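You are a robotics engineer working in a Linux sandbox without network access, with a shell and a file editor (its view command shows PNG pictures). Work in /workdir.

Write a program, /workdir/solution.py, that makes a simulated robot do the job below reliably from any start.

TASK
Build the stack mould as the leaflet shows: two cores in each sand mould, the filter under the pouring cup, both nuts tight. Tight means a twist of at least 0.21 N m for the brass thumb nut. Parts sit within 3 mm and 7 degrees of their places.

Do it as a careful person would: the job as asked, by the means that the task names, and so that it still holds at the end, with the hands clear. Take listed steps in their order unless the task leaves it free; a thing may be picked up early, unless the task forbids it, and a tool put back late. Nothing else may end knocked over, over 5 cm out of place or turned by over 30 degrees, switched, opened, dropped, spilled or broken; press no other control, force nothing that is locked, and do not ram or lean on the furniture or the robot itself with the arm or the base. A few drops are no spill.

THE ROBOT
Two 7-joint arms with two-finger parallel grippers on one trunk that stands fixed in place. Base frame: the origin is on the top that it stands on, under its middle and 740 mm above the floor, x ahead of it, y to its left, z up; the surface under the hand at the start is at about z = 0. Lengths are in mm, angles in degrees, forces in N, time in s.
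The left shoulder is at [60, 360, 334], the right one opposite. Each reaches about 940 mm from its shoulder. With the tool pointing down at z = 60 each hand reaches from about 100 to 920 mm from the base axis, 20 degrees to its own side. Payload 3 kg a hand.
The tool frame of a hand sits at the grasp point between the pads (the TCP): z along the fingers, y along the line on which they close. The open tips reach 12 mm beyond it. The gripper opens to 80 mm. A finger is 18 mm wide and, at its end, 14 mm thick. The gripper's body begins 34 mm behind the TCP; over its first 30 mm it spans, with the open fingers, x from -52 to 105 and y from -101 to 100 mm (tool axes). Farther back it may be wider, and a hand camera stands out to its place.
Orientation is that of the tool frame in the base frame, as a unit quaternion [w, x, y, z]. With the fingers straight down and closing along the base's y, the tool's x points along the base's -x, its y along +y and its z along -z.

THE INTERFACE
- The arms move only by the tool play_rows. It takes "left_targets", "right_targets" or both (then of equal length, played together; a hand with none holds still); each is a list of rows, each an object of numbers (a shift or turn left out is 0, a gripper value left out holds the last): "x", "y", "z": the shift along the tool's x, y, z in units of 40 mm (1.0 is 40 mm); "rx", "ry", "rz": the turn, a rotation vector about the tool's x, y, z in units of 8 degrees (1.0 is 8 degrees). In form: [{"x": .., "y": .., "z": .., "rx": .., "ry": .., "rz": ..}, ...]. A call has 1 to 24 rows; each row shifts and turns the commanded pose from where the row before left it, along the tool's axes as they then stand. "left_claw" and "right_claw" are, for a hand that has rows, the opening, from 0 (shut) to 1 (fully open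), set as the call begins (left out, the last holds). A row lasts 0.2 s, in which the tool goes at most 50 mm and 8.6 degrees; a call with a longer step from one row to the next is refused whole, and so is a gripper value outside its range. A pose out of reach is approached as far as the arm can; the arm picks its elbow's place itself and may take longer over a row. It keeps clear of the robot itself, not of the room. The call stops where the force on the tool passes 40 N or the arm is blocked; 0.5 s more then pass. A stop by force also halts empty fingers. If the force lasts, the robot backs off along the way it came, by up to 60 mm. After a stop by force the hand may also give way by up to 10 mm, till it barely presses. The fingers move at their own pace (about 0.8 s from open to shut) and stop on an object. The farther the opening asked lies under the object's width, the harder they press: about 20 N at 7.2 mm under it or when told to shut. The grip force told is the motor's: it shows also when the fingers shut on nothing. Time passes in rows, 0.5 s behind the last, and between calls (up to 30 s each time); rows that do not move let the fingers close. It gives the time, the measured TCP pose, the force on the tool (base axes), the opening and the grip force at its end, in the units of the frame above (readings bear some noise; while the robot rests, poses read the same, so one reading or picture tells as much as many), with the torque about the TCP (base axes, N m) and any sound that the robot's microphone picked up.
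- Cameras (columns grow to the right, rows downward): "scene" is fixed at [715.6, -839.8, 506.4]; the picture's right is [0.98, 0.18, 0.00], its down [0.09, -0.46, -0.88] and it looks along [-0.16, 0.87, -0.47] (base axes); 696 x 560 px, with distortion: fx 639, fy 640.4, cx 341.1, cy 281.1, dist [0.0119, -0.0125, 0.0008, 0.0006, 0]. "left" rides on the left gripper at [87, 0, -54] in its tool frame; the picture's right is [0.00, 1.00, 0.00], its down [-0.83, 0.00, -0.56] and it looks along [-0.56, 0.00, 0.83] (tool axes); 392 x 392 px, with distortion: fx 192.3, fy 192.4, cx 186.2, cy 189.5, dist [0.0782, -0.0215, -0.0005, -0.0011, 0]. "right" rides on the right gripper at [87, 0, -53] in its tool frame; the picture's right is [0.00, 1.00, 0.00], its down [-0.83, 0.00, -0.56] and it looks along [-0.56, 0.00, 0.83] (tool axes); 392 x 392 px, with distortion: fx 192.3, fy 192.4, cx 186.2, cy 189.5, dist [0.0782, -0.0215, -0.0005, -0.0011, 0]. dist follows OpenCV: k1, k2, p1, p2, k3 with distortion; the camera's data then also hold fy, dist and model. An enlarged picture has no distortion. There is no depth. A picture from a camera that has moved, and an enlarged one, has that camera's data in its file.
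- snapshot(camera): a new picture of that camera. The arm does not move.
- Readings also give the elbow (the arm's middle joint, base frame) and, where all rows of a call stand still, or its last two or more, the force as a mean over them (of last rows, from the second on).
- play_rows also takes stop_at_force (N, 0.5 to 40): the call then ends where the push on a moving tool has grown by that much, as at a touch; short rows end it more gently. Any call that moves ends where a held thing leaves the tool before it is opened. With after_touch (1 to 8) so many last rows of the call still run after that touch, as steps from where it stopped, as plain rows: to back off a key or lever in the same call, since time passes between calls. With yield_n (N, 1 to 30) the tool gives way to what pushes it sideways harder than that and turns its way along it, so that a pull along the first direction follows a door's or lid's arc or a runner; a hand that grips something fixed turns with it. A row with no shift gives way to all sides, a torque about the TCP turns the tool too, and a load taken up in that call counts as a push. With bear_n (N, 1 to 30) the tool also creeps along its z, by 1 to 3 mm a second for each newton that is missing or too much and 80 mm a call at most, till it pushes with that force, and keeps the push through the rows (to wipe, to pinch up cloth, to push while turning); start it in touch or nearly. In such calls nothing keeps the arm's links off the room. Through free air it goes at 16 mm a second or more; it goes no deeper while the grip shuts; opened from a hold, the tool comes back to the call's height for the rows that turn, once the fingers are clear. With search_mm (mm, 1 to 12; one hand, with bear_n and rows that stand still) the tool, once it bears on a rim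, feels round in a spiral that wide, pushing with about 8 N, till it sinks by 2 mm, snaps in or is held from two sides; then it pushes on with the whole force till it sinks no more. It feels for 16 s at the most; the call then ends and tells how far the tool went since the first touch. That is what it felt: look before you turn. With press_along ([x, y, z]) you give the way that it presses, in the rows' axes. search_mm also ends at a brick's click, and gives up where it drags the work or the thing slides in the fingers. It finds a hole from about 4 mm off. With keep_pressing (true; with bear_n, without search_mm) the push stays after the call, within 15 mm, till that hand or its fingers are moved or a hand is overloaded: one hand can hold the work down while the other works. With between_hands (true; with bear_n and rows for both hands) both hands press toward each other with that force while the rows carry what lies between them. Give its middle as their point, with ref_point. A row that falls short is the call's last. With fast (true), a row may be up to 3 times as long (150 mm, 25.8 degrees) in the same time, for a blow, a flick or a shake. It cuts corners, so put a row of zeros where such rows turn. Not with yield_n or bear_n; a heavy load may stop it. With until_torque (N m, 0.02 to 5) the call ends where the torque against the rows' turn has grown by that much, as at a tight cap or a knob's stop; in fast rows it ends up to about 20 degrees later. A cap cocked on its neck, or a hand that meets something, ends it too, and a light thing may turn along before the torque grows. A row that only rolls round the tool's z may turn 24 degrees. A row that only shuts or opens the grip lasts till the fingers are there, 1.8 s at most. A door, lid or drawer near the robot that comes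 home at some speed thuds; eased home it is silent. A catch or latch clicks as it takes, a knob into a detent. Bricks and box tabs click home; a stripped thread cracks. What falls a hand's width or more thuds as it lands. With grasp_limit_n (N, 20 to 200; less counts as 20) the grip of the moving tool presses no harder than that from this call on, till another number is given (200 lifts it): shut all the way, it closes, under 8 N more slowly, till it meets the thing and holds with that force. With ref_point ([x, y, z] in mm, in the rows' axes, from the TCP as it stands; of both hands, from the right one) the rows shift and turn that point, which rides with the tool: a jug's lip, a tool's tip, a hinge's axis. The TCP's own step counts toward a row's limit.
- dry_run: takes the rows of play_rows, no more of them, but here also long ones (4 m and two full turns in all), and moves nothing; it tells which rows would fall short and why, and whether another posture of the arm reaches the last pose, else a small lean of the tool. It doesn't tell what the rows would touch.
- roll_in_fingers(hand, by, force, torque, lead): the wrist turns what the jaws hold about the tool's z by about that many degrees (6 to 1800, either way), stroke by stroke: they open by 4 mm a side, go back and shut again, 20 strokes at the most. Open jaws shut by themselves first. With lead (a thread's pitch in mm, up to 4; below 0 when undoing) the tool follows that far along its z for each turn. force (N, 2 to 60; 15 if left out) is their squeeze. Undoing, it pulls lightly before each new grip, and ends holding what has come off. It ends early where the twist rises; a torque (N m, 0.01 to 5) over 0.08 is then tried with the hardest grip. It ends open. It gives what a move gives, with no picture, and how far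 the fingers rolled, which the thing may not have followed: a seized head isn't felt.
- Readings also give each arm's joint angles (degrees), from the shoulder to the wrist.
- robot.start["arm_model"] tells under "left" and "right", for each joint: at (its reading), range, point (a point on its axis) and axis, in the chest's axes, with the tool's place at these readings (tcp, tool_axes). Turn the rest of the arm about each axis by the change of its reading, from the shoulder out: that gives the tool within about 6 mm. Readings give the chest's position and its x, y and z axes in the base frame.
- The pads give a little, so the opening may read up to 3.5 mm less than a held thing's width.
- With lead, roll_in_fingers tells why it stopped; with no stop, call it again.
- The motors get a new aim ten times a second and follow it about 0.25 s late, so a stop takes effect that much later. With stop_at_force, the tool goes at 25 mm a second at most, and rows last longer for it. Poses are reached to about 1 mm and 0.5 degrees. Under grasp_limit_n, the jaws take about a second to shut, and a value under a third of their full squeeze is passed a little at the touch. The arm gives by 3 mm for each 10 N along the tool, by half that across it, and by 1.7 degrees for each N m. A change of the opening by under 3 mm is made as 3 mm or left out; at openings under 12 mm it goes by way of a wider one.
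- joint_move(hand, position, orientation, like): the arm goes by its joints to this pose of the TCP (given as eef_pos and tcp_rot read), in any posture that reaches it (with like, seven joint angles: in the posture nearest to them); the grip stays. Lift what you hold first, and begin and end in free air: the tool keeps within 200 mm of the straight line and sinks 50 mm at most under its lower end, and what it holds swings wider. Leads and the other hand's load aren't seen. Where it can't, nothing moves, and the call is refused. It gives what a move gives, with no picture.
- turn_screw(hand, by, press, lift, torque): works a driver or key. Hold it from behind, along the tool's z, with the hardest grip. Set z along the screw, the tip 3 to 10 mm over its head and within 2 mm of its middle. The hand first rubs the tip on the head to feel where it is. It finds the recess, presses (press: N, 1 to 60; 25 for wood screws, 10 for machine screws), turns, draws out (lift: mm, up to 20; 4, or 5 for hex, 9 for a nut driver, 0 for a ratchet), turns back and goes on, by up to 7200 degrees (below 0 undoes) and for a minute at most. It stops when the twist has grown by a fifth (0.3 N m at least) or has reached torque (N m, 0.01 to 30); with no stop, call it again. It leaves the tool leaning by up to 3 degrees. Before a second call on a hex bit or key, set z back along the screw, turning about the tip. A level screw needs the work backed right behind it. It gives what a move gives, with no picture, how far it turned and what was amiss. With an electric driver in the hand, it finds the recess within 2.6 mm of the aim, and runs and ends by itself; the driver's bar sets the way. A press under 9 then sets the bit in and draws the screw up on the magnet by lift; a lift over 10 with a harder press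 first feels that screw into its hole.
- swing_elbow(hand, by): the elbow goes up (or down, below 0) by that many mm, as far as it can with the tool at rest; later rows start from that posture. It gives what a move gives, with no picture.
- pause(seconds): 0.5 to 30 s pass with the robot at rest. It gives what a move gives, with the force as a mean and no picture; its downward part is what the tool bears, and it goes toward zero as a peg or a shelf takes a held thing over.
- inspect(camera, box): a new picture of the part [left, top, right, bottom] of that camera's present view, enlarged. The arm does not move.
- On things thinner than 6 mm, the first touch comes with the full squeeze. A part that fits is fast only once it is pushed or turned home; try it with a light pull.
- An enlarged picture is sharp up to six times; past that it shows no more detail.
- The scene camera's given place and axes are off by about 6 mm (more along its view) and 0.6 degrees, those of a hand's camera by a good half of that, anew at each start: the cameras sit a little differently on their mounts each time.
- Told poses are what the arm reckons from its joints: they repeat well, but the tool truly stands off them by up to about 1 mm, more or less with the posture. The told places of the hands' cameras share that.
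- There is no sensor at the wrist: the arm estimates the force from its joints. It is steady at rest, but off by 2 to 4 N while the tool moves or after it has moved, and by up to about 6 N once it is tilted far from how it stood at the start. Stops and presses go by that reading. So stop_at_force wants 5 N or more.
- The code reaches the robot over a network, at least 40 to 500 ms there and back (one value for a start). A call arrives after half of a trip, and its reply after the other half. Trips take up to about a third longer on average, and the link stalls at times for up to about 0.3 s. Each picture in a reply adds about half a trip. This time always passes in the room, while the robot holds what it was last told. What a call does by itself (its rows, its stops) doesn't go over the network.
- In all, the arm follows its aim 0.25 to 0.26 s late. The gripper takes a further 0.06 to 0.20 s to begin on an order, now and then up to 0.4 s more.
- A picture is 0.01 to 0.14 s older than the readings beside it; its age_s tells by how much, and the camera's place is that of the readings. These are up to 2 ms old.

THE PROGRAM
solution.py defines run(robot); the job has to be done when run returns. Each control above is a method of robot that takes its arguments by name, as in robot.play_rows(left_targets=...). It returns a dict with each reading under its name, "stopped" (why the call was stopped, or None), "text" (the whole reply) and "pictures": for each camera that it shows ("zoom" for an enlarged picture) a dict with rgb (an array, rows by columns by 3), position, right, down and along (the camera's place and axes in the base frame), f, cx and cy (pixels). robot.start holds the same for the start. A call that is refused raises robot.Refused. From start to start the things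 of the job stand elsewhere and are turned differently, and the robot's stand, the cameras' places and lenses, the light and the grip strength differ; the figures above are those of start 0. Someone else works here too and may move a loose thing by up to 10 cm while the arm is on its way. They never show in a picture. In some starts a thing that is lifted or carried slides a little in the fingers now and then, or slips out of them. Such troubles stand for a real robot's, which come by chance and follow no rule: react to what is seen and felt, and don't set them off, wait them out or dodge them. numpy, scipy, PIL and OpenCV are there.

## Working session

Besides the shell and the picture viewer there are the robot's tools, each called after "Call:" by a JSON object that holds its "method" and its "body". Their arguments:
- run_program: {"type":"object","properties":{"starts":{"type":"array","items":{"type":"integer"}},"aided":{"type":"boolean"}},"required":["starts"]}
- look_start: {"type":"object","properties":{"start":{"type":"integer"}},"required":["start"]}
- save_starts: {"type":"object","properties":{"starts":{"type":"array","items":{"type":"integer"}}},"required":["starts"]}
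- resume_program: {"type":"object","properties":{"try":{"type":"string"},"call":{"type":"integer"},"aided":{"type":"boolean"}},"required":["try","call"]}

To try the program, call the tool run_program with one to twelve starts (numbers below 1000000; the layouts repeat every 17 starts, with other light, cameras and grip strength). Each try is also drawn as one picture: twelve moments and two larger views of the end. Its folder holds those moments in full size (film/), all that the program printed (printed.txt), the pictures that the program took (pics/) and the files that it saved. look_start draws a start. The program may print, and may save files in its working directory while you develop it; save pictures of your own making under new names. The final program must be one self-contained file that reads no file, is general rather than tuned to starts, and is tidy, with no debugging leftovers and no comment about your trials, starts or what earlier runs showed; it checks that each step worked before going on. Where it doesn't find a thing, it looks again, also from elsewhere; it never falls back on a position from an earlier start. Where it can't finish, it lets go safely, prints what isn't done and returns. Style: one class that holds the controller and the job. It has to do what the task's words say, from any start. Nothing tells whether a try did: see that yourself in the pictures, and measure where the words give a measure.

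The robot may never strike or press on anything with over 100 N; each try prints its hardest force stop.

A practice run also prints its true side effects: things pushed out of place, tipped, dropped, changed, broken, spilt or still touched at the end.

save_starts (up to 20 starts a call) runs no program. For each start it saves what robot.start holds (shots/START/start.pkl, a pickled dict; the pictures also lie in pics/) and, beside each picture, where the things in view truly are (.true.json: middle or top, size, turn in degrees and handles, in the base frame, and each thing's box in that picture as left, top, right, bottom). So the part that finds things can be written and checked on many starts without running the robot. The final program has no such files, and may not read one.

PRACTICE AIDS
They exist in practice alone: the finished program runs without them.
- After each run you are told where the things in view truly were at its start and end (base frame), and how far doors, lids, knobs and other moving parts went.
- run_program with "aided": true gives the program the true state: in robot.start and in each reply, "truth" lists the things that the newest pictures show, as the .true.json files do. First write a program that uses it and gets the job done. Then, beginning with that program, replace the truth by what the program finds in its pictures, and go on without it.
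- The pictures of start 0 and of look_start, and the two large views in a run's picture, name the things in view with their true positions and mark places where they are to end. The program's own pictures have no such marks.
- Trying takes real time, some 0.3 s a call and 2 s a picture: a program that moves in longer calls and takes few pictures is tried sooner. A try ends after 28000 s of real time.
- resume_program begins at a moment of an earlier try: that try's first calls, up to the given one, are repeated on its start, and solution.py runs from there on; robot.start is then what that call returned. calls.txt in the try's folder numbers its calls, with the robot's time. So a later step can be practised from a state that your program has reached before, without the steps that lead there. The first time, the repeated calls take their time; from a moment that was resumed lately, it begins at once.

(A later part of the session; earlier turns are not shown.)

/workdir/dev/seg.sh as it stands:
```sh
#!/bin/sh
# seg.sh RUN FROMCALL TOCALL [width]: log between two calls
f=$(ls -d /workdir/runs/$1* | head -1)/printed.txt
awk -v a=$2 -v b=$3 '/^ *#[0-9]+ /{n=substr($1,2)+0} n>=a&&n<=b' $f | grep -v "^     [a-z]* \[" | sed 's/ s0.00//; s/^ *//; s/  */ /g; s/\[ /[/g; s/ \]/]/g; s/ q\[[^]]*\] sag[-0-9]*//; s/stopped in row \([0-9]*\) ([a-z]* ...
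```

```bash
cd /workdir; dev/seg.sh 030_start38 794 812 165; dev/seg.sh 030_start38 835 842 165;  dev/seg.sh 030_start40 0 75 165 | tail -32 | head -24
```

```text
#796 t1612 l n16 [637.8 513 100.7] e[0.6 0.6 2.2] r0.3 F[-1 0 1] w42.9 g0.0 
confirm v278 True nut [637.6 511.8 13.1] yaw -3.0 lean 50.2 s0.71 moved [0 0.1 -0.3] sup [0.67] 
#798 t1614 l n5 [637.2 512.2 54.2] e[-0.1 -0.3 1] r0.2 F[-3 -1 1] w42.9 g0.0 
confirm v279 True nut [637.6 511.8 13.5] yaw -2.9 lean 50.4 s0.71 moved [0 0 0.3] sup [0.65 0.5] 
#800 t1617 l n4 [637.5 512.3 42.4] e[0.2 -0.3 0.3] r0.2 F[-1 0 1] w42.9 g0.1 
#801 t1619 l n6 [637.3 512.9 25.1] e[0 0.3 0.2] r0.4 F[-2 3 1] w42.9 g0.1 
#802 t1620 l n1 [637.1 512.9 25.3] e[-0.2 0 0.2] r0.2 F[-1 3 1] w27.4 g15.3 
#803 t1622 l n2 [637.2 512.6 41.2] e[0.1 -0.3 -0.1] r0.1 F[-1 -0 -3] w27.4 g20.1 
!play: the nut is not in the fingers
!attempt: the nut is not in the fingers
Trying again: the nut is not in the fingers
#805 t1625 l n1 [610.2 500.6 104.9] e[0.3 0.1 0] r0.2 F[-0 0 1] w42.4 g0.0 
#806 t1627 l n3 [609.6 500.5 164.6] e[-0.6 -0.1 -0.3] r0.1 F[-1 3 1] w42.4 g0.0 
#807 t1630 l n12 [424.1 320.2 440.1] e[-0.7 0.2 -0.3] r0.3 F[-1 1 2] w80.0 g0.1 
#836 t1672 r n11 [399.9 -469 329] e[-0.1 1 -1] r0.3 F[-1 3 1] w79.6 g0.1 
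PLAN 4.8s nut [718.1 551.8 7.3] yaw -0.0 lean 0.0 s0.77 left final False c2.9 [719.4 549.5 16.1] tw -31 tilt 32 roll -0 -> [480.3 419.8 27.5] tw 7 tilt 24 roll 0
#838 t1677 l n18 [719 549.8 83.6] e[-0.4 0.3 1.1] r0.3 F[-2 -1 4] w41.0 g0.3 
confirm v304 True nut [718.2 554.3 7.3] yaw -0.0 lean 0.0 s0.77 moved [0.1 2.5 0] sup [0.43] 
!play: r3 the force on the tool passed its limit at 51 N (the readings are from after the stop); the commanded pose is now the measured one
!attempt: r3 the force on the tool passed its limit at 51 N (the readings are from after the stop); the commanded pose is now the measured one
Trying again: r3 the force on the tool passed its limit at 51 N (the readings are from after the stop); the commanded pose is now the measured one
#841 t1680 l n1 [722.4 550.3 82.4] e[0 -0.1 0.2] r0.4 F[-3 -0 4] w41.2 g0.5 
#842 t1682 l n3 [722.6 550.6 141.2] e[0.2 0.3 -1.2] r0.3 F[-2 -1 -1] w41.0 g0.0 
#1 t1 r n1 [625.8 -252.4 318.4] e[0 0 0] r0.0 F[0 -0 -0] w80.0 g0.0 
#2 t2 r n1 [625.8 -252.4 318.4] e[0 0 0] r0.0 F[0 -0 -0] w80.0 g0.0 
#3 t6 r n11 [294.6 -230.5 439.9] e[-0.4 -0.4 -0.5] r0.3 F[0 -1 -0] w80.0 g0.1 
#10 t13 r n10 [605.1 -170.5 440] e[0.1 -0.4 -0.4] r0.2 F[-1 -1 -1] w80.0 g0.1 
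#17 t21 r n12 [399.7 -469.2 329.9] e[-0.3 0.8 -0.1] r0.4 F[1 -0 1] w80.0 g0.1 
#18 t23 l n6 [484 330.8 440.5] e[0.2 0.3 0.1] r0.3 F[-0 -1 -1] w80.0 g0.0 
#25 t30 l n7 [693.9 290.6 439.6] e[0.1 0.1 -0.8] r0.3 F[0 -1 1] w80.0 g0.1 
#36 t51 l n24 [516.1 236.6 127.6] e[0.5 0.4 -0.5] r0.2 F[-1 -1 0] w80.0 g0.0 
#39 t59 l n28 [460.2 80.9 90.7] e[0.2 1.9 0.3] r1.8 F[-2 8 6] w80.0 g0.0 
#41 t64 l n15 [502.3 292.8 131.5] e[-0.1 -1.2 3.4] r1.2 F[-1 -0 -1] w80.0 g0.1 
#43 t70 l n21 [507.6 169 128.6] e[0.2 -0.7 0.5] r0.6 F[-1 -1 -0] w80.0 g0.1 
calib left [-1.82 -2.77 0.85] [-0.08 -0.01 0.1] [0.74 0.63 0.66 0.78]
#45 t75 l n15 [400.4 469.5 330.8] e[0.4 -0.5 0.8] r0.2 F[-1 -0 -1] w80.0 g0.1 
#50 t81 r n12 [506.2 -182.3 133.5] e[-0.5 0.6 -0.2] r0.1 F[-0 -1 -1] w80.0 g0.0 
#52 t85 r n13 [579.7 -143.4 94.8] e[-0.4 -0.7 -0.4] r0.2 F[0 -1 -1] w80.0 g0.0 
#54 t88 r n9 [504 -305.4 134.4] e[-0.5 -0.3 0.7] r0.1 F[0 0 0] w80.0 g0.0 
#56 t94 r n17 [514.4 -245.2 134.4] e[-0.1 0.6 0.7] r0.2 F[0 -1 -1] w80.0 g0.1 
calib right [-1.05 3.75 1.48] [0.16 -0 -0] [0.83 0.76 0.73 0.78]
#58 t130 r n24 [399.6 -469.5 330.3] e[-0.4 0.5 0.3] r0.3 F[1 1 -1] w80.0 g0.1 
swing_elbow 26 t 131.8 [400.0, -469.6, 330.8] elbow [-27.2, -275.9, 636.9] q [-34 -36 15 152 10 63 -26] None None None 
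#63 t138 l n16 [647.5 427.2 90.8] e[0.3 0.2 0.1] r0.1 F[-2 -0 0] w80.0 g0.1 
#65 t142 l n15 [760.5 419 90.2] e[-0.3 -0.4 -0.5] r0.3 F[0 -1 -1] w80.0 g0.2 
#67 t147 l n17 [731.9 373.6 90.8] e[0.3 -0.4 0.1] r0.2 F[0 -0 -0] w80.0 g0.1 
study v34 True nut [670.8 424.9 18.5] yaw 3.5 lean 4.2 s0.62 -> nut [669.2 424.9 17.7] yaw 0.0 lean 0.0 s0.76 
```

```bash
cd /workdir; wc -l src/*.py; ls; ls dev; nproc
```

```text
   17 src/a_head.py
  189 src/b_shapes.py
   87 src/c_vision.py
  274 src/d_survey.py
  217 src/e_plan.py
  617 src/f_job.py
 1401 total
dev
lay.py
m1.png
m2.png
pics
runs
shots
solution.py
src
start0
base.py
e1.py
e10.py
e2.py
e3.py
e4.py
e5.py
e6.py
e7.py
e8.py
e9.py
held.py
log.sh
mk.py
mont.py
par.sh
seg.sh
show.py
showlog.py
t_ground.py
t_maps.py
t_plan.py
t_survey.py
trailer.py
util.py
vis.py
x1.py
x2.py
x3.py
x4.py
x5.py
2
```

```bash
cd /workdir; cat src/a_head.py src/b_shapes.py
```

```text
"""Builds the stack mould as the leaflet shows.

The hand cameras find the parts by colour and measure them by fitting their shapes to the edges in the
pictures. Each part is measured before it is gripped, in the fingers, and in its place. Grips are chosen by
the room they leave the hand; a part that lies badly is first stood up on a free spot. Lengths are in mm,
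angles in degrees, and poses are 4 x 4 matrices in the base frame.
"""
from functools import lru_cache
from itertools import product
from types import SimpleNamespace as Record

import cv2
import numpy as np
from numpy.linalg import inv, norm
from scipy import ndimage
from scipy.spatial.transform import Rotation


# ---------------------------------------------------------------------------------------------- shapes

def shape(boxes=(), cones=(), bores=()):
    """A solid of boxes (x0, x1, y0, y1, z0, z1) and upright cones (x, z0, z1, r0, r1), less bores (as cones)."""
    a = np.linspace(0, 2 * np.pi, 20, endpoint=False)
    hulls = [np.array(list(product(b[:2], b[2:4], b[4:]))) for b in boxes]
    hulls += [np.vstack([np.c_[x + r * np.cos(a), r * np.sin(a), z + 0 * a] for z, r in ((z0, r0), (z1, r1))])
              for x, z0, z1, r0, r1 in cones]
    return Record(boxes=np.reshape(boxes, (-1, 6)), cones=np.reshape(cones, (-1, 5)), bores=np.reshape(bores, (-1, 5)),
                  hulls=hulls, extent=norm(np.ptp(np.vstack(hulls), axis=0)[1:]) / 2)


def lathe(profile, places=(0,)):
    """The cones of a round body with this profile of (z, radius) points, one body at each x of places."""
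    return [(x, z0, z1, r0, r1) for x in places for (z0, r0), (z1, r1) in zip(profile, profile[1:]) if z1 > z0]


def slab(height, bores):
    """One of the long parts that go over the rods."""
    return shape([(-90, 90, -28, 28, 0, height)], bores=bores + lathe([(-1, 4.9), (height + 1, 4.9)], RODS))


RODS, SEATS = (-75, 75), (-37, 37)
ROD_TOP, THREAD_FOOT, BASE_TOP, BOARD_TOP, SEAT_DEPTH, RECESS_DEPTH = 194, 167.5, 17, 10, 14, 6
SHAPES = {
    'base': shape([(-110, 110, -55, 55, 0, BASE_TOP)], lathe([(BASE_TOP, 4), (192.8, 4), (ROD_TOP, 2.9)], RODS)),
    'tips': shape(cones=lathe([(164, 4), (192.8, 4), (ROD_TOP, 2.9)], RODS)),
    'mould': slab(28, lathe([(-1, 6), (29, 6)]) + lathe([(14, 8.35), (20, 8.35), (20, 18), (29, 18)], SEATS)),
    'cover': slab(24, lathe([(-1, 6), (18, 6), (18, 15.5), (25, 15.5)])),
    'plate': slab(8, lathe([(-1, 22.4), (9, 22.4)])),
    'core': shape(cones=lathe([(0, 6.5), (1.5, 8), (22.5, 8), (24, 6.5)])),
    'filter': shape(cones=lathe([(0, 14), (1, 15), (17, 15), (18, 14)])),
    'collar': shape(cones=lathe([(0, 11), (12, 11)]), bores=lathe([(-1, 5.9), (1, 4.7), (11, 4.7), (13, 5.9)])),
    'nut': shape(cones=lathe([(0, 8.5), (4.8, 8.5), (4.8, 14.7), (14.6, 14.3)]),
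                 bores=lathe([(-1, 4.4), (16, 4.4)])),
    'cup': shape(cones=lathe([(0, 21), (22, 21), (42, 28), (52, 28)]),
                 bores=lathe([(-1, 16.5), (22, 16.5), (42, 23.5), (53, 23.5)])),
}


def hand_shape(opening):
    """The gripper with its camera and wrist, in the tool frame."""
    w = opening / 2
    boxes = [(-21, 21, -102, 102, -65, -34), (-32, 32, -102, 102, -107, -55), (-52, -30, -16, 16, -87, -47),
             (30, 58, -5, 5, -112, -78), (58, 73, -5, 5, -100, -70), (73, 96, -5, 5, -96, -62),
             (76, 110, -14, 14, -83, -55), (88, 104, -14, 14, -55, -47)]
    for y0, y1, z0, z1, x in ((w, w + 14, -8, 12, 9), (w + 3, w + 21, -20, -8, 10), (w + 6, w + 28, -36, -20, 11)):
        boxes += [(-x, x, y0, y1, z0, z1), (-x, x, -y1, -y0, z0, z1)]
    return shape(boxes, [(0, -270, -107, 48, 46)])


# -------------------------------------------------------------------------------------------- geometry

def frame(place=(0, 0, 0), axes=np.eye(3)):
    pose = np.eye(4)
    pose[:3, :3], pose[:3, 3] = axes, place
    return pose


def turn(vector):
    """Rotation matrix of a rotation vector in radians."""
    return Rotation.from_rotvec(vector).as_matrix()


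def spin(yaw):
    return frame(axes=turn([0, 0, np.radians(yaw)]))


def pitch(tilt):
    return frame(axes=turn([0, np.radians(tilt), 0]))


def rolled(angle):
    return frame(axes=turn([np.radians(angle), 0, 0]))


def raised(pose, by):
    return frame((0, 0, by)) @ pose


def halfway(a, b):
    return frame((a[:3, 3] + b[:3, 3]) / 2, Rotation.from_matrix([a[:3, :3], b[:3, :3]]).mean().as_matrix())


def carry(pose, points):
    return np.asarray(points, float) @ pose[:3, :3].T + pose[:3, 3]


def unit(v):
    return v / (norm(v, axis=-1, keepdims=True) + 1e-12)


def heading(v):
    return np.degrees(np.arctan2(v[1], v[0]))


def lean(pose):
    """Angle between a pose's z axis and the vertical."""
    return np.degrees(np.arccos(np.clip(pose[2, 2], -1, 1)))


def distance(solid, points):
    """Signed distance of points, given in a solid's own frame, from its surface."""
    def nearest(gaps):
        outside = np.sqrt(sum(np.maximum(g, 0) ** 2 for g in gaps))
        return (outside + np.minimum(np.maximum.reduce(gaps), 0)).min(axis=1, initial=1e6)

    def cones(c):
        radius = c[:, 3] + (c[:, 4] - c[:, 3]) * np.clip((z - c[:, 1]) / (c[:, 2] - c[:, 1]), 0, 1)
        return nearest([np.hypot(x - c[:, 0], y) - radius, np.maximum(c[:, 1] - z, z - c[:, 2])]) if len(c) else 1e6

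    x, y, z = points.T[:, :, None]
    b = solid.boxes
    boxes = nearest([np.maximum(b[:, 2 * k] - v, v - b[:, 2 * k + 1]) for k, v in enumerate((x, y, z))]) if len(b) else 1e6
    return np.maximum(np.minimum(boxes, cones(solid.cones)), -cones(solid.bores))


def contours(solid, eye):
    """Points and directions along a solid's edges and along its outline as seen from eye, in its own frame."""
    points, ways = [], []

    def line(a, b):
        a, b = np.array(a, float), np.array(b, float)
        count = int(np.clip(norm(b - a) / 1.5, 1, 30))
        points.append(a + (b - a) * (np.arange(count)[:, None] + 0.5) / count)
        ways.append(np.tile(unit(b - a), (count, 1)))

    for box in solid.boxes:
        for k, corner in product(range(3), product((0, 1), repeat=3)):
            if not corner[k]:
                line(*[[box[2 * i] if not (corner[i] or (i == k and end)) else box[2 * i + 1] for i in range(3)]
                       for end in (0, 1)])
    for x, z0, z1, r0, r1 in solid.cones:
        reach = np.hypot(eye[0] - x, eye[1]) + 1e-9
        cosine = (r0 + (r1 - r0) * (eye[2] - z0) / (z1 - z0)) / reach
        if abs(cosine) < 1:
            for a in np.arctan2(eye[1], eye[0] - x) + np.arccos(cosine) * np.array([-1, 1]):
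                line((x + r0 * np.cos(a), r0 * np.sin(a), z0), (x + r1 * np.cos(a), r1 * np.sin(a), z1))
    top = max([*solid.boxes[:, 5], *solid.cones[:, 2]])
    rings = {(x, z, np.interp(z, (z0, z1), (r0, r1)))
             for x, z0, z1, r0, r1 in [*solid.cones, *solid.bores] for z in (max(z0, 0), min(z1, top))}
    for x, z, r in sorted(rings):
        a = np.linspace(0, 2 * np.pi, int(np.clip(4 * r, 16, 40)), endpoint=False)
        points.append(np.c_[x + r * np.cos(a), r * np.sin(a), np.full_like(a, z)])
        ways.append(np.c_[-np.sin(a), np.cos(a), 0 * a])
    points, ways = np.vstack(points), np.vstack(ways)
    real = np.abs(distance(solid, points)) < 0.3
    return points[real], ways[real]


def unobstructed(points, eye, things):
    """Which points can be seen from eye past the things, found by stepping along each line of sight."""
    ways, far = unit(eye - points), norm(eye - points, axis=1)
    seen = np.ones(len(points), bool)
    for thing in things:
        inward = inv(thing.pose)
        starts, steps = carry(inward, points), ways @ inward[:3, :3].T
        gone, live = np.full(len(points), 0.8), np.flatnonzero(seen)
        for k in range(24):
            gap = distance(thing.solid, starts[live] + gone[live, None] * steps[live])
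            seen[live[gap < -0.12]] = False
            gone[live] += np.maximum(gap, 0.6 + 0.25 * k)
            live = live[(gap >= -0.12) & (gone[live] < far[live] - 30)]
            if not len(live):
                break
    return seen


HEIGHT = {kind: max([*s.boxes[:, 5], *s.cones[:, 2]]) for kind, s in SHAPES.items()}
EDGE_CONTRAST = 6
LONG, SYMMETRIC = ('base', 'mould', 'cover', 'plate'), ('core', 'collar', 'filter')


def part(kind, pose):
    return Record(kind=kind, solid=SHAPES[kind], pose=pose, score=0, studied=False)


def middle(thing):
    return carry(thing.pose, (0, 0, HEIGHT[thing.kind] / 2))


def corners(thing):
    return carry(thing.pose, np.vstack(thing.solid.hulls))


def underside(thing):
    return corners(thing)[:, 2].min()
```

```bash
cd /workdir; cat src/c_vision.py src/d_survey.py
```

```text
# ---------------------------------------------------------------------------------------------- vision

def told_camera(picture):
    axes = Rotation.from_matrix(np.c_[picture['right'], picture['down'], picture['along']])
    return frame(picture['position'], axes.as_matrix())


def camera_of(view):
    """Where the camera stood for a view: as told, with the correction found for its mount."""
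    return view.tool @ view.correction @ view.mount


def project(view, points):
    local = carry(inv(camera_of(view)), points)
    depth = np.maximum(local[..., 2:], 1)
    return view.f * local[..., :2] / depth + view.centre, depth[..., 0]


def sample(image, pixels):
    return cv2.remap(image, np.float32(pixels), None, cv2.INTER_LINEAR, borderMode=cv2.BORDER_REPLICATE)


def find_edges(thing, view, others, span):
    """Looks for picture edges up to span mm to either side of each visible contour point of a thing."""
    eye = camera_of(view)[:3, 3]
    local, ways = contours(thing.solid, carry(inv(thing.pose), eye))
    points = carry(thing.pose, local)
    pixels, depth = project(view, points)
    along = project(view, points + 0.5 * ways @ thing.pose[:3, :3].T)[0] - pixels
    keep = np.flatnonzero((np.abs(pixels - view.image.shape[0] / 2) < view.image.shape[0] / 2 - 4).all(axis=1)
                          & (depth > 30) & (norm(along, axis=1) > 0.12 * view.f / depth))
    keep = keep[unobstructed(points[keep], eye, [thing, view.gripper, *view.screens, *others])]
    if len(keep) < 4:
        return None
    pixels, along, scale = pixels[keep], unit(along[keep]), view.f / depth[keep]
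    across = along @ [[0, 1], [-1, 0]]
    half = int(np.clip(span * np.median(scale), 3, 45)) + 2
    offsets = np.arange(-half, half + 1)
    line = pixels[:, None] + offsets[:, None] * across[:, None]
    profile = sum(sample(view.image, line + s * along[:, None]) for s in (-1.5, 0, 1.5)) / 3
    slope = norm(profile[:, 2:] - profile[:, :-2], axis=2)
    before, peak, after = slope[:, :-2], slope[:, 1:-1], slope[:, 2:]
    strength = (peak > before) * (peak >= after) * peak ** 3 / (peak ** 3 + EDGE_CONTRAST ** 3)
    where = offsets[2:-2] + 0.5 * (after - before) / np.maximum(2 * peak - before - after, 1e-3).clip(min=np.abs(after - before))
    return Record(view=view, local=local[keep], pixels=pixels, across=across, scale=scale, where=where, strength=strength)


def fit(thing, views, slack, span, others=(), calibrate=False):
    """Moves a thing so that its contours meet the edges in the views; returns the share that do, per view.

    slack tells how far it may turn (degrees) and shift (mm) about and along the base's axes. With calibrate,
    the correction of the views' camera mount is found along with it.
    """
    slack = np.r_[np.radians(slack[:3]), slack[3:], np.array([0.01] * 3 + [5] * 3) * calibrate] + 1e-6
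    moved, support = np.zeros(12), np.zeros(len(views))
    for width in [span / 3 ** k for k in range(3) if span / 3 ** k > 1.5] + [1.3]:
        edges = [find_edges(thing, view, others, 1.5 * width) for view in views]
        for blur in np.geomspace(0.7 * width, 0.2 * width, 5):
            pivot = middle(thing)
            matrix, vector = np.diag(slack ** -2), -moved / slack ** 2
            for k, e in enumerate(edges):
                if e is None:
                    continue
                points, camera = carry(thing.pose, e.local), camera_of(e.view)
                pixels, depth = project(e.view, points)
                gaps = e.where - ((pixels - e.pixels) * e.across).sum(axis=1, keepdims=True)
                sigma = np.maximum(blur * e.scale, 0.7)
                pull = e.strength * np.exp(-0.5 * (gaps / sigma[:, None]) ** 2)
                total = pull.sum(axis=1)
                support[k] = np.mean(np.minimum(total, 1))
                inward = -((pixels - e.view.centre) * e.across).sum(axis=1)
                push = np.c_[e.view.f * e.across, inward] @ camera[:3, :3].T / depth[:, None]
                tool = e.view.tool
                jacobian = np.c_[np.cross(points - pivot, push), push,
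                                 -np.cross(points - tool[:3, 3], push) @ tool[:3, :3], -push @ tool[:3, :3]]
                weight = 0.1 / (sigma ** 2 * (total + 0.15))
                matrix += (jacobian.T * (weight * total)) @ jacobian
                vector += jacobian.T @ (weight * (pull * gaps).sum(axis=1))
            step = np.linalg.solve(matrix, vector)
            moved += step
            thing.pose = frame(pivot + step[3:6], turn(step[:3])) @ frame(-pivot) @ thing.pose
            if calibrate:
                views[0].correction[:] = frame(step[9:], turn(step[6:9])) @ views[0].correction
    return support



# Colours as (log red/green, log blue/green), once the table has been brought to its own entry.
COLOURS = {'table': (-0.22, -0.03), 'board': (0.08, -0.07), 'grey': (-0.02, 0.03), 'white': (9, 9),
           'mould': (0.08, -0.31), 'cover': (0.35, -0.15), 'plate': (-0.17, 0.3), 'nut': (0.23, -0.78), 'cup': (0.6, -0.58)}
LABEL, COVERED = {name: k + 1 for k, name in enumerate(COLOURS)}, 10
LOOKS = {'base': ('grey',), 'mould': ('mould',), 'cover': ('cover',), 'plate': ('plate',), 'core': ('white', 'grey'),
         'filter': ('white', 'grey'), 'collar': ('white', 'grey'), 'nut': ('nut', 'mould'), 'cup': ('cup', 'cover', 'nut', 'mould')}
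MAP_CORNER, MAP_SIZE = np.array([0, -700]), (1100, 1500)
LEAFLET_TOP, BIN_RIM, BIN_TOP, PILE_TOP = 280, 77, 105, 40


def tint(image):
    """Two colour ratios and the brightness of each pixel, as logarithms."""
    r, g, b = cv2.split(np.log(cv2.GaussianBlur(image, (0, 0), 1) + 8))
    return np.dstack([r - g, b - g, g])


def colour_cast(views):
    """How far a camera's colours are off, judged by the green table."""
    pixels = np.vstack([tint(v.image)[::4, ::4, :2].reshape(-1, 2) for v in views])
    return np.median(pixels[(pixels[:, 0] < -0.13) & (pixels[:, 0] + pixels[:, 1] < -0.14)], axis=0) - COLOURS['table']


def label(view, cast):
    """The nearest of COLOURS for each pixel, or 0 on the gripper; greys that outshine the ground count as white."""
    t = tint(view.image)
    labels = 1 + np.argmin([(t[..., 0] - cast[0] - a) ** 2 + (t[..., 1] - cast[1] - b) ** 2 for a, b in COLOURS.values()], axis=0)
    board, grey = labels == LABEL['board'], labels == LABEL['grey']
    ground = np.r_[t[labels == LABEL['table'], 2], t[board, 2] + 0.45, np.median(t[..., 2])]
    labels[(grey | board) & (t[..., 2] > np.median(ground) + 0.15)] = LABEL['white']
    return np.uint8(labels) * (1 - silhouette(view.gripper, view))


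def silhouette(thing, view):
    """The pixels that a thing covers in a view."""
    mask = np.zeros(view.image.shape[:2], np.uint8)
    for hull in thing.solid.hulls:
        pixels, depth = project(view, carry(thing.pose, hull))
        if (depth > 5).sum() > 2:
            cv2.fillConvexPoly(mask, np.int32(16 * cv2.convexHull(np.float32(pixels[depth > 5]))), 1, shift=4)
    return mask


def cut_out(view, thing, size=80):
    """A small square view round a thing, whose image tells which pixels have that thing's colours."""
    pixel, depth = project(view, middle(thing))
    scale = size * depth / view.f / (2.6 * thing.solid.extent + 20)
    warp = np.c_[scale * np.eye(2), size / 2 - scale * pixel]
    labels = cv2.warpAffine(view.labels, warp, (size, size), flags=cv2.INTER_NEAREST)
    mask = ndimage.binary_fill_holes(np.isin(labels, [LABEL[name] for name in LOOKS[thing.kind]]))
    return Record(**{**vars(view), 'f': view.f * scale, 'centre': (view.centre - pixel) * scale + size / 2,
                     'image': np.float32(np.where(labels > 0, mask, 0.5))})


def likeness(thing, cut, play=0):
    """How well a thing's colours fill its silhouette and end there, and the best shift of up to play pixels."""
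    inside = silhouette(thing, cut)
    round_it = cv2.dilate(inside, disc(3)) - inside
    template = np.float32(inside / max(inside.sum(), 1) - round_it / max(round_it.sum(), 1))
    _, score, _, where = cv2.minMaxLoc(cv2.matchTemplate(np.pad(cut.image, play), template, cv2.TM_CCORR))
    return score, np.array(where) - play


def showing(thing, views):
    """Those of the views that have a thing in the picture, the fullest first."""
    def share(view):
        pixels, depth = project(view, corners(thing))
        return np.mean((np.abs(pixels - len(view.image) / 2) < len(view.image) / 2).all(axis=1) & (depth > 30))

    return sorted((view for view in views if share(view) > (0.2 if thing.kind in LONG else 0.6)), key=share, reverse=True)


def axis_turns():
    """Turns that point the z axis all round, about 20 degrees apart; the first leaves it upright."""
    return [turn(np.radians(tip) * np.array([np.cos(a), np.sin(a), 0])) for tip in range(0, 181, 18)
            for a in np.linspace(0, 2 * np.pi, max(1, round(18 * np.sin(np.radians(tip)))), endpoint=False)]


def recognise(kind, place, views, level, others):
    """The best pose for a round part near a place, as a thing with its score: first by colour, then by edges.

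    It is taken to stand upright on the level; without one, it is tried at all angles and at any height.
    """
    def centred(axes):
        return part(kind, frame(place, axes) @ frame((0, 0, -HEIGHT[kind] / 2)))

    def matched(axes):
        guess, weights = centred(axes), np.array([1e-4, 1e-4, 0.01 if loose else 100])
        matrix, vector = np.diag(weights), weights * (place + [0, 0, 0 if loose else level - underside(guess)])
        for cut in cuts:
            score, shift = likeness(guess, cut, 12)
            camera = camera_of(cut)
            ray = unit(camera[:3, :3] @ [*(project(cut, place)[0] + shift - cut.centre), cut.f])
            across = max(score, 0) ** 2 * (np.eye(3) - np.outer(ray, ray))
            matrix, vector, guess.score = matrix + across, vector + across @ camera[:3, 3], guess.score + score
        guess.pose[:3, 3] += np.linalg.solve(matrix, vector) - place
        return guess

    loose, cuts = level is None, [cut_out(view, centred(np.eye(3))) for view in views]
    turns = [axes for axes in axis_turns() if kind not in SYMMETRIC or axes[2, 2] > -0.01] if loose else [np.eye(3)]
    guesses = sorted(map(matched, turns), key=lambda g: -g.score)[:5]
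    for guess in guesses:
        support = fit(guess, views, (12, 12, 12, 3, 3, 3) if loose else (0, 0, 0, 3, 3, 0.2), 2.5, others)
        guess.score = (np.mean(support) + np.mean([likeness(guess, cut)[0] for cut in cuts])) / 2 - 0.05 * loose
    return max(guesses, key=lambda g: g.score)


def from_above(views, z, known=()):
    """Lays the views' labels on the level z, as a map of 1 mm cells; where a known thing shows, it is COVERED."""
    out = np.zeros(MAP_SIZE, np.uint8)
    for view in views:
        labels = view.labels.copy()
        labels[cv2.dilate(sum((silhouette(thing, view) for thing in known), 0 * labels), disc(2)) > 0] = COVERED
        cells = np.array([[0, 1, MAP_CORNER[0]], [1, 0, MAP_CORNER[1]], [0, 0, z], [0, 0, 1]])
        lens = np.array([[view.f, 0, view.centre[0]], [0, view.f, view.centre[1]], [0, 0, 1]])
        cv2.warpPerspective(labels, lens @ inv(camera_of(view))[:3] @ cells, MAP_SIZE[::-1], out,
                            cv2.INTER_NEAREST | cv2.WARP_INVERSE_MAP, cv2.BORDER_TRANSPARENT)
    return out


def disc(radius):
    return cv2.getStructuringElement(cv2.MORPH_ELLIPSE, (2 * radius + 1,) * 2)


def opened(mask, radius):
    return cv2.morphologyEx(np.uint8(mask), cv2.MORPH_OPEN, disc(radius)) > 0


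def rectangles(mask, length, width):
    """Poses on the level 0 at which a rectangle of this size fills a map's mask and little lies round it."""
    coarse = cv2.resize(np.float32(mask), None, fx=0.2, fy=0.2, interpolation=cv2.INTER_AREA)
    x, y = 5 * np.mgrid[-29:30, -29:30]
    yaws, scores = np.arange(0, 180, 5), []
    for a in np.radians(yaws):
        beyond = np.maximum(np.abs(x * np.cos(a) + y * np.sin(a)) - length / 2, np.abs(y * np.cos(a) - x * np.sin(a)) - width / 2)
        inside, round_it = beyond < -1, (beyond > 3) & (beyond < 18)
        scores.append(cv2.filter2D(coarse, -1, np.float32(inside / inside.sum() - round_it / round_it.sum())))
    best = np.max(scores, axis=0)
    peaks = np.argwhere((best == ndimage.maximum_filter(best, 9)) & (best > 0.4))
    return [frame((*(MAP_CORNER + 5 * p + 2), 0)) @ spin(yaws[np.argmax([s[tuple(p)] for s in scores])]) for p in peaks]


def spots(mask, ground, smallest, largest):
    """Middles of the patches of a map's mask that have about the right area and lie on the ground."""
    count, patches, stats, middles = cv2.connectedComponentsWithStats(np.uint8(mask))
    for k in range(1, count):
        left, top, w, h, area = stats[k]
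        if smallest < area < largest and max(w, h) < 2.2 * np.sqrt(largest):
            window = np.s_[max(top - 12, 0):top + h + 12, max(left - 12, 0):left + w + 12]
            if ground[window][patches[window] != k].mean() > 0.35:
                yield MAP_CORNER + middles[k][::-1]


def past_table(stations):
    """Map of how far each cell lies past the table's far edge, which is the longest edge of all that is green."""
    green = opened(np.any([from_above(views, 0) == LABEL['table'] for views in stations], axis=0), 5)
    patches = ndimage.label(cv2.dilate(np.uint8(green), np.ones((61, 61))))[0]
    green &= patches == np.bincount(patches[green]).argmax()
    outline = cv2.approxPolyDP(cv2.convexHull(np.int32(np.argwhere(green))), 4, True)[:, 0]
    outward = (np.roll(outline, -1, axis=0) - outline) @ [[0, -1], [1, 0]]
    edge = np.argmax(norm(outward, axis=1) * (unit(outward)[:, 0] > 0.3))
    return (np.moveaxis(np.indices(MAP_SIZE), 0, 2) - outline[edge]) @ unit(outward[edge])


def draw_heights(heights, things):
    """Raises a map of heights to the tops of things."""
    hulls = [carry(thing.pose, hull) for thing in things for hull in thing.solid.hulls]
    tops = np.zeros_like(heights)
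    for hull in sorted(hulls, key=lambda h: h[:, 2].max()):
        outline = cv2.convexHull(np.float32(hull[:, :2] - MAP_CORNER))[:, 0, ::-1]
        cv2.fillConvexPoly(tops, np.int32(16 * outline), hull[:, 2].max(), shift=4)
    return np.maximum(heights, tops)


def height_at(heights, points):
    cells = np.clip(np.int32(np.asarray(points)[..., :2] - MAP_CORNER + 0.5), 0, np.array(MAP_SIZE) - 1)
    return heights[cells[..., 0], cells[..., 1]]


def bench_heights(stations, past, long_parts):
    """Map of the height of all that is no part: the table, the boards under the long parts, and the clutter."""
    maps = [from_above(views, 0, long_parts) for views in stations]
    has = {name: np.any([m == k for m in maps], axis=0) for name, k in LABEL.items()}
    heights = np.zeros(MAP_SIZE, np.float32)
    brown = opened(np.any([from_above(views, BOARD_TOP) == LABEL['board'] for views in stations], axis=0) & (past < 0), 4)
    under = draw_heights(heights, [t for t in long_parts if t.kind != 'base']) > 0
    patches = ndimage.label(cv2.dilate(np.uint8(brown | under), disc(3)))[0]
    for k in np.unique(patches[under]):
        if (brown & (patches == k)).sum() > 10000:
            outline = cv2.boxPoints(cv2.minAreaRect(cv2.findNonZero(np.uint8(brown & (patches == k)))))
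            cv2.fillConvexPoly(heights, np.int32(16 * outline), BOARD_TOP, shift=4)
    other = np.any([(m > 0) & (m != COVERED) for m in maps], axis=0) & ~opened(has['table'], 2)
    clutter = opened(other & (heights == 0) & ~under & (past < 0), 32)
    inside = cv2.distanceTransform(np.uint8(clutter), cv2.DIST_L2, 3)
    patches, count = ndimage.label(clutter)
    for patch in (patches == k + 1 for k in range(count)):
        if (has['nut'] | has['cup'])[patch].mean() < 0.1:
            heights[patch] = np.minimum(60 + 2.2 * inside[patch], LEAFLET_TOP)
        else:
            heights[patch] = np.minimum(BIN_RIM + 0.6 * inside[patch], PILE_TOP if has['nut'][patch].mean() > 0.75 else BIN_TOP)
    return heights


def sightings(views, table, known, long):
    """What looks like a long or a round part in the views from one place, as (the kinds it may be, rough pose)."""
    eye, seen = camera_of(views[0])[:3, 3], from_above(views, 20, known)
    has = {name: (seen == k) & table for name, k in LABEL.items()}
    ground, neutral = has['table'] | has['board'] | (seen == COVERED), has['grey'] | has['white']

    def at(z, place):
        return eye + (np.r_[place[:2], 20] - eye) * (eye[2] - z) / (eye[2] - 20)

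    if long:
        for kind, mask, size, foot, top in (('base', has['grey'], (220, 110), 0, 15), ('mould', has['mould'], (180, 56), 10, 30),
                                            ('cover', has['cover'], (180, 56), 10, 28), ('plate', has['plate'], (180, 56), 20, 26)):
            for pose in rectangles(mask, *size):
                yield (kind,), frame((*at(top, pose[:, 3])[:2], foot), pose[:3, :3])
        return
    white = cv2.morphologyEx(np.uint8(has['white']), cv2.MORPH_CLOSE, disc(4))
    for kinds, mask, smallest, largest in ((('cup',), opened(has['cup'], 1), 700, 5000), (('nut',), opened(has['nut'], 2), 200, 1200),
                                           (SYMMETRIC, opened(white, 4), 90, 1200), (SYMMETRIC, opened(neutral, 5), 150, 1400)):
        for place in spots(mask, ground, smallest, largest):
            yield kinds, frame(at(7 + 0.55 * HEIGHT[kinds[0]], place))


def vacant(point, things):
    return all(distance(t.solid, carry(inv(t.pose), [point]))[0] > 5 for t in things)


def sure(thing):
    """Whether a far view is enough to go by for a thing."""
    return thing.kind in LONG or lean(thing.pose) < 0.1 and thing.score > (0.56 if thing.kind in SYMMETRIC else 0.45)


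def find_long_parts(stations, table, known):
    """The long parts, besides the known things, that the views from several stations bear out."""
    guesses = [part(kinds[0], pose) for views in stations for kinds, pose in sightings(views, table, known, True)]
    for thing in guesses:
        seen, tip = showing(thing, sum(stations, [])), 0 if thing.kind == 'base' else 6
        fit(thing, seen, (0, 0, 5, 8, 8, 0), 9)
        thing.score = np.mean(sorted(fit(thing, seen, (tip, tip, 3, 4, 4, 0.7 * tip), 4))[-2:] or 0)
    found = []
    for thing in sorted(guesses, key=lambda t: -t.score):
        if thing.score > 0.4 and all(vacant(carry(thing.pose, (x, 0, 4)), known + found) for x in (-60, 0, 60)):
            found.append(thing)
    return found


def identify(kinds, place, views, bench, others=(), enough=0.62):
    """The likeliest round part of these kinds near a place; tipped poses are tried unless an upright one scores enough."""
    upright = [recognise(kind, place, views, level, others) for kind in kinds for level in (0, BOARD_TOP)]
    for thing in upright:
        ring = carry(thing.pose, [(5, 0, 0), (-5, 0, 0), (0, 5, 0), (0, -5, 0)])
        thing.score -= abs(min(height_at(bench, ring).max(), BOARD_TOP) - thing.pose[2, 3]) / 40
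    best = max(upright, key=lambda t: t.score)
    if best.score > enough:
        return best
    return max([best] + [recognise(kind, place, views, None, others) for kind in kinds], key=lambda t: t.score)


def find_round_parts(stations, table, bench, known):
    """The round parts, besides the known things, that the views from several stations bear out."""
    found, tried = [], []
    for kinds, pose in [guess for views in stations for guess in sightings(views, table, known, False)]:
        place = pose[:3, 3]
        if height_at(bench, place) > 50 or not vacant(place, known + found) or any(norm(place - p) < 4 for p in tried):
            continue
        tried.append(place)
        seen = [view for views in stations for view in showing(part(kinds[0], pose), views)[:1]]
        if seen:
            thing = identify(kinds, place, sorted(seen, key=lambda v: norm(camera_of(v)[:3, 3] - place))[:3], bench)
            if thing.score > 0.36 and vacant(middle(thing), known + found):
                found.append(thing)
    return found
```

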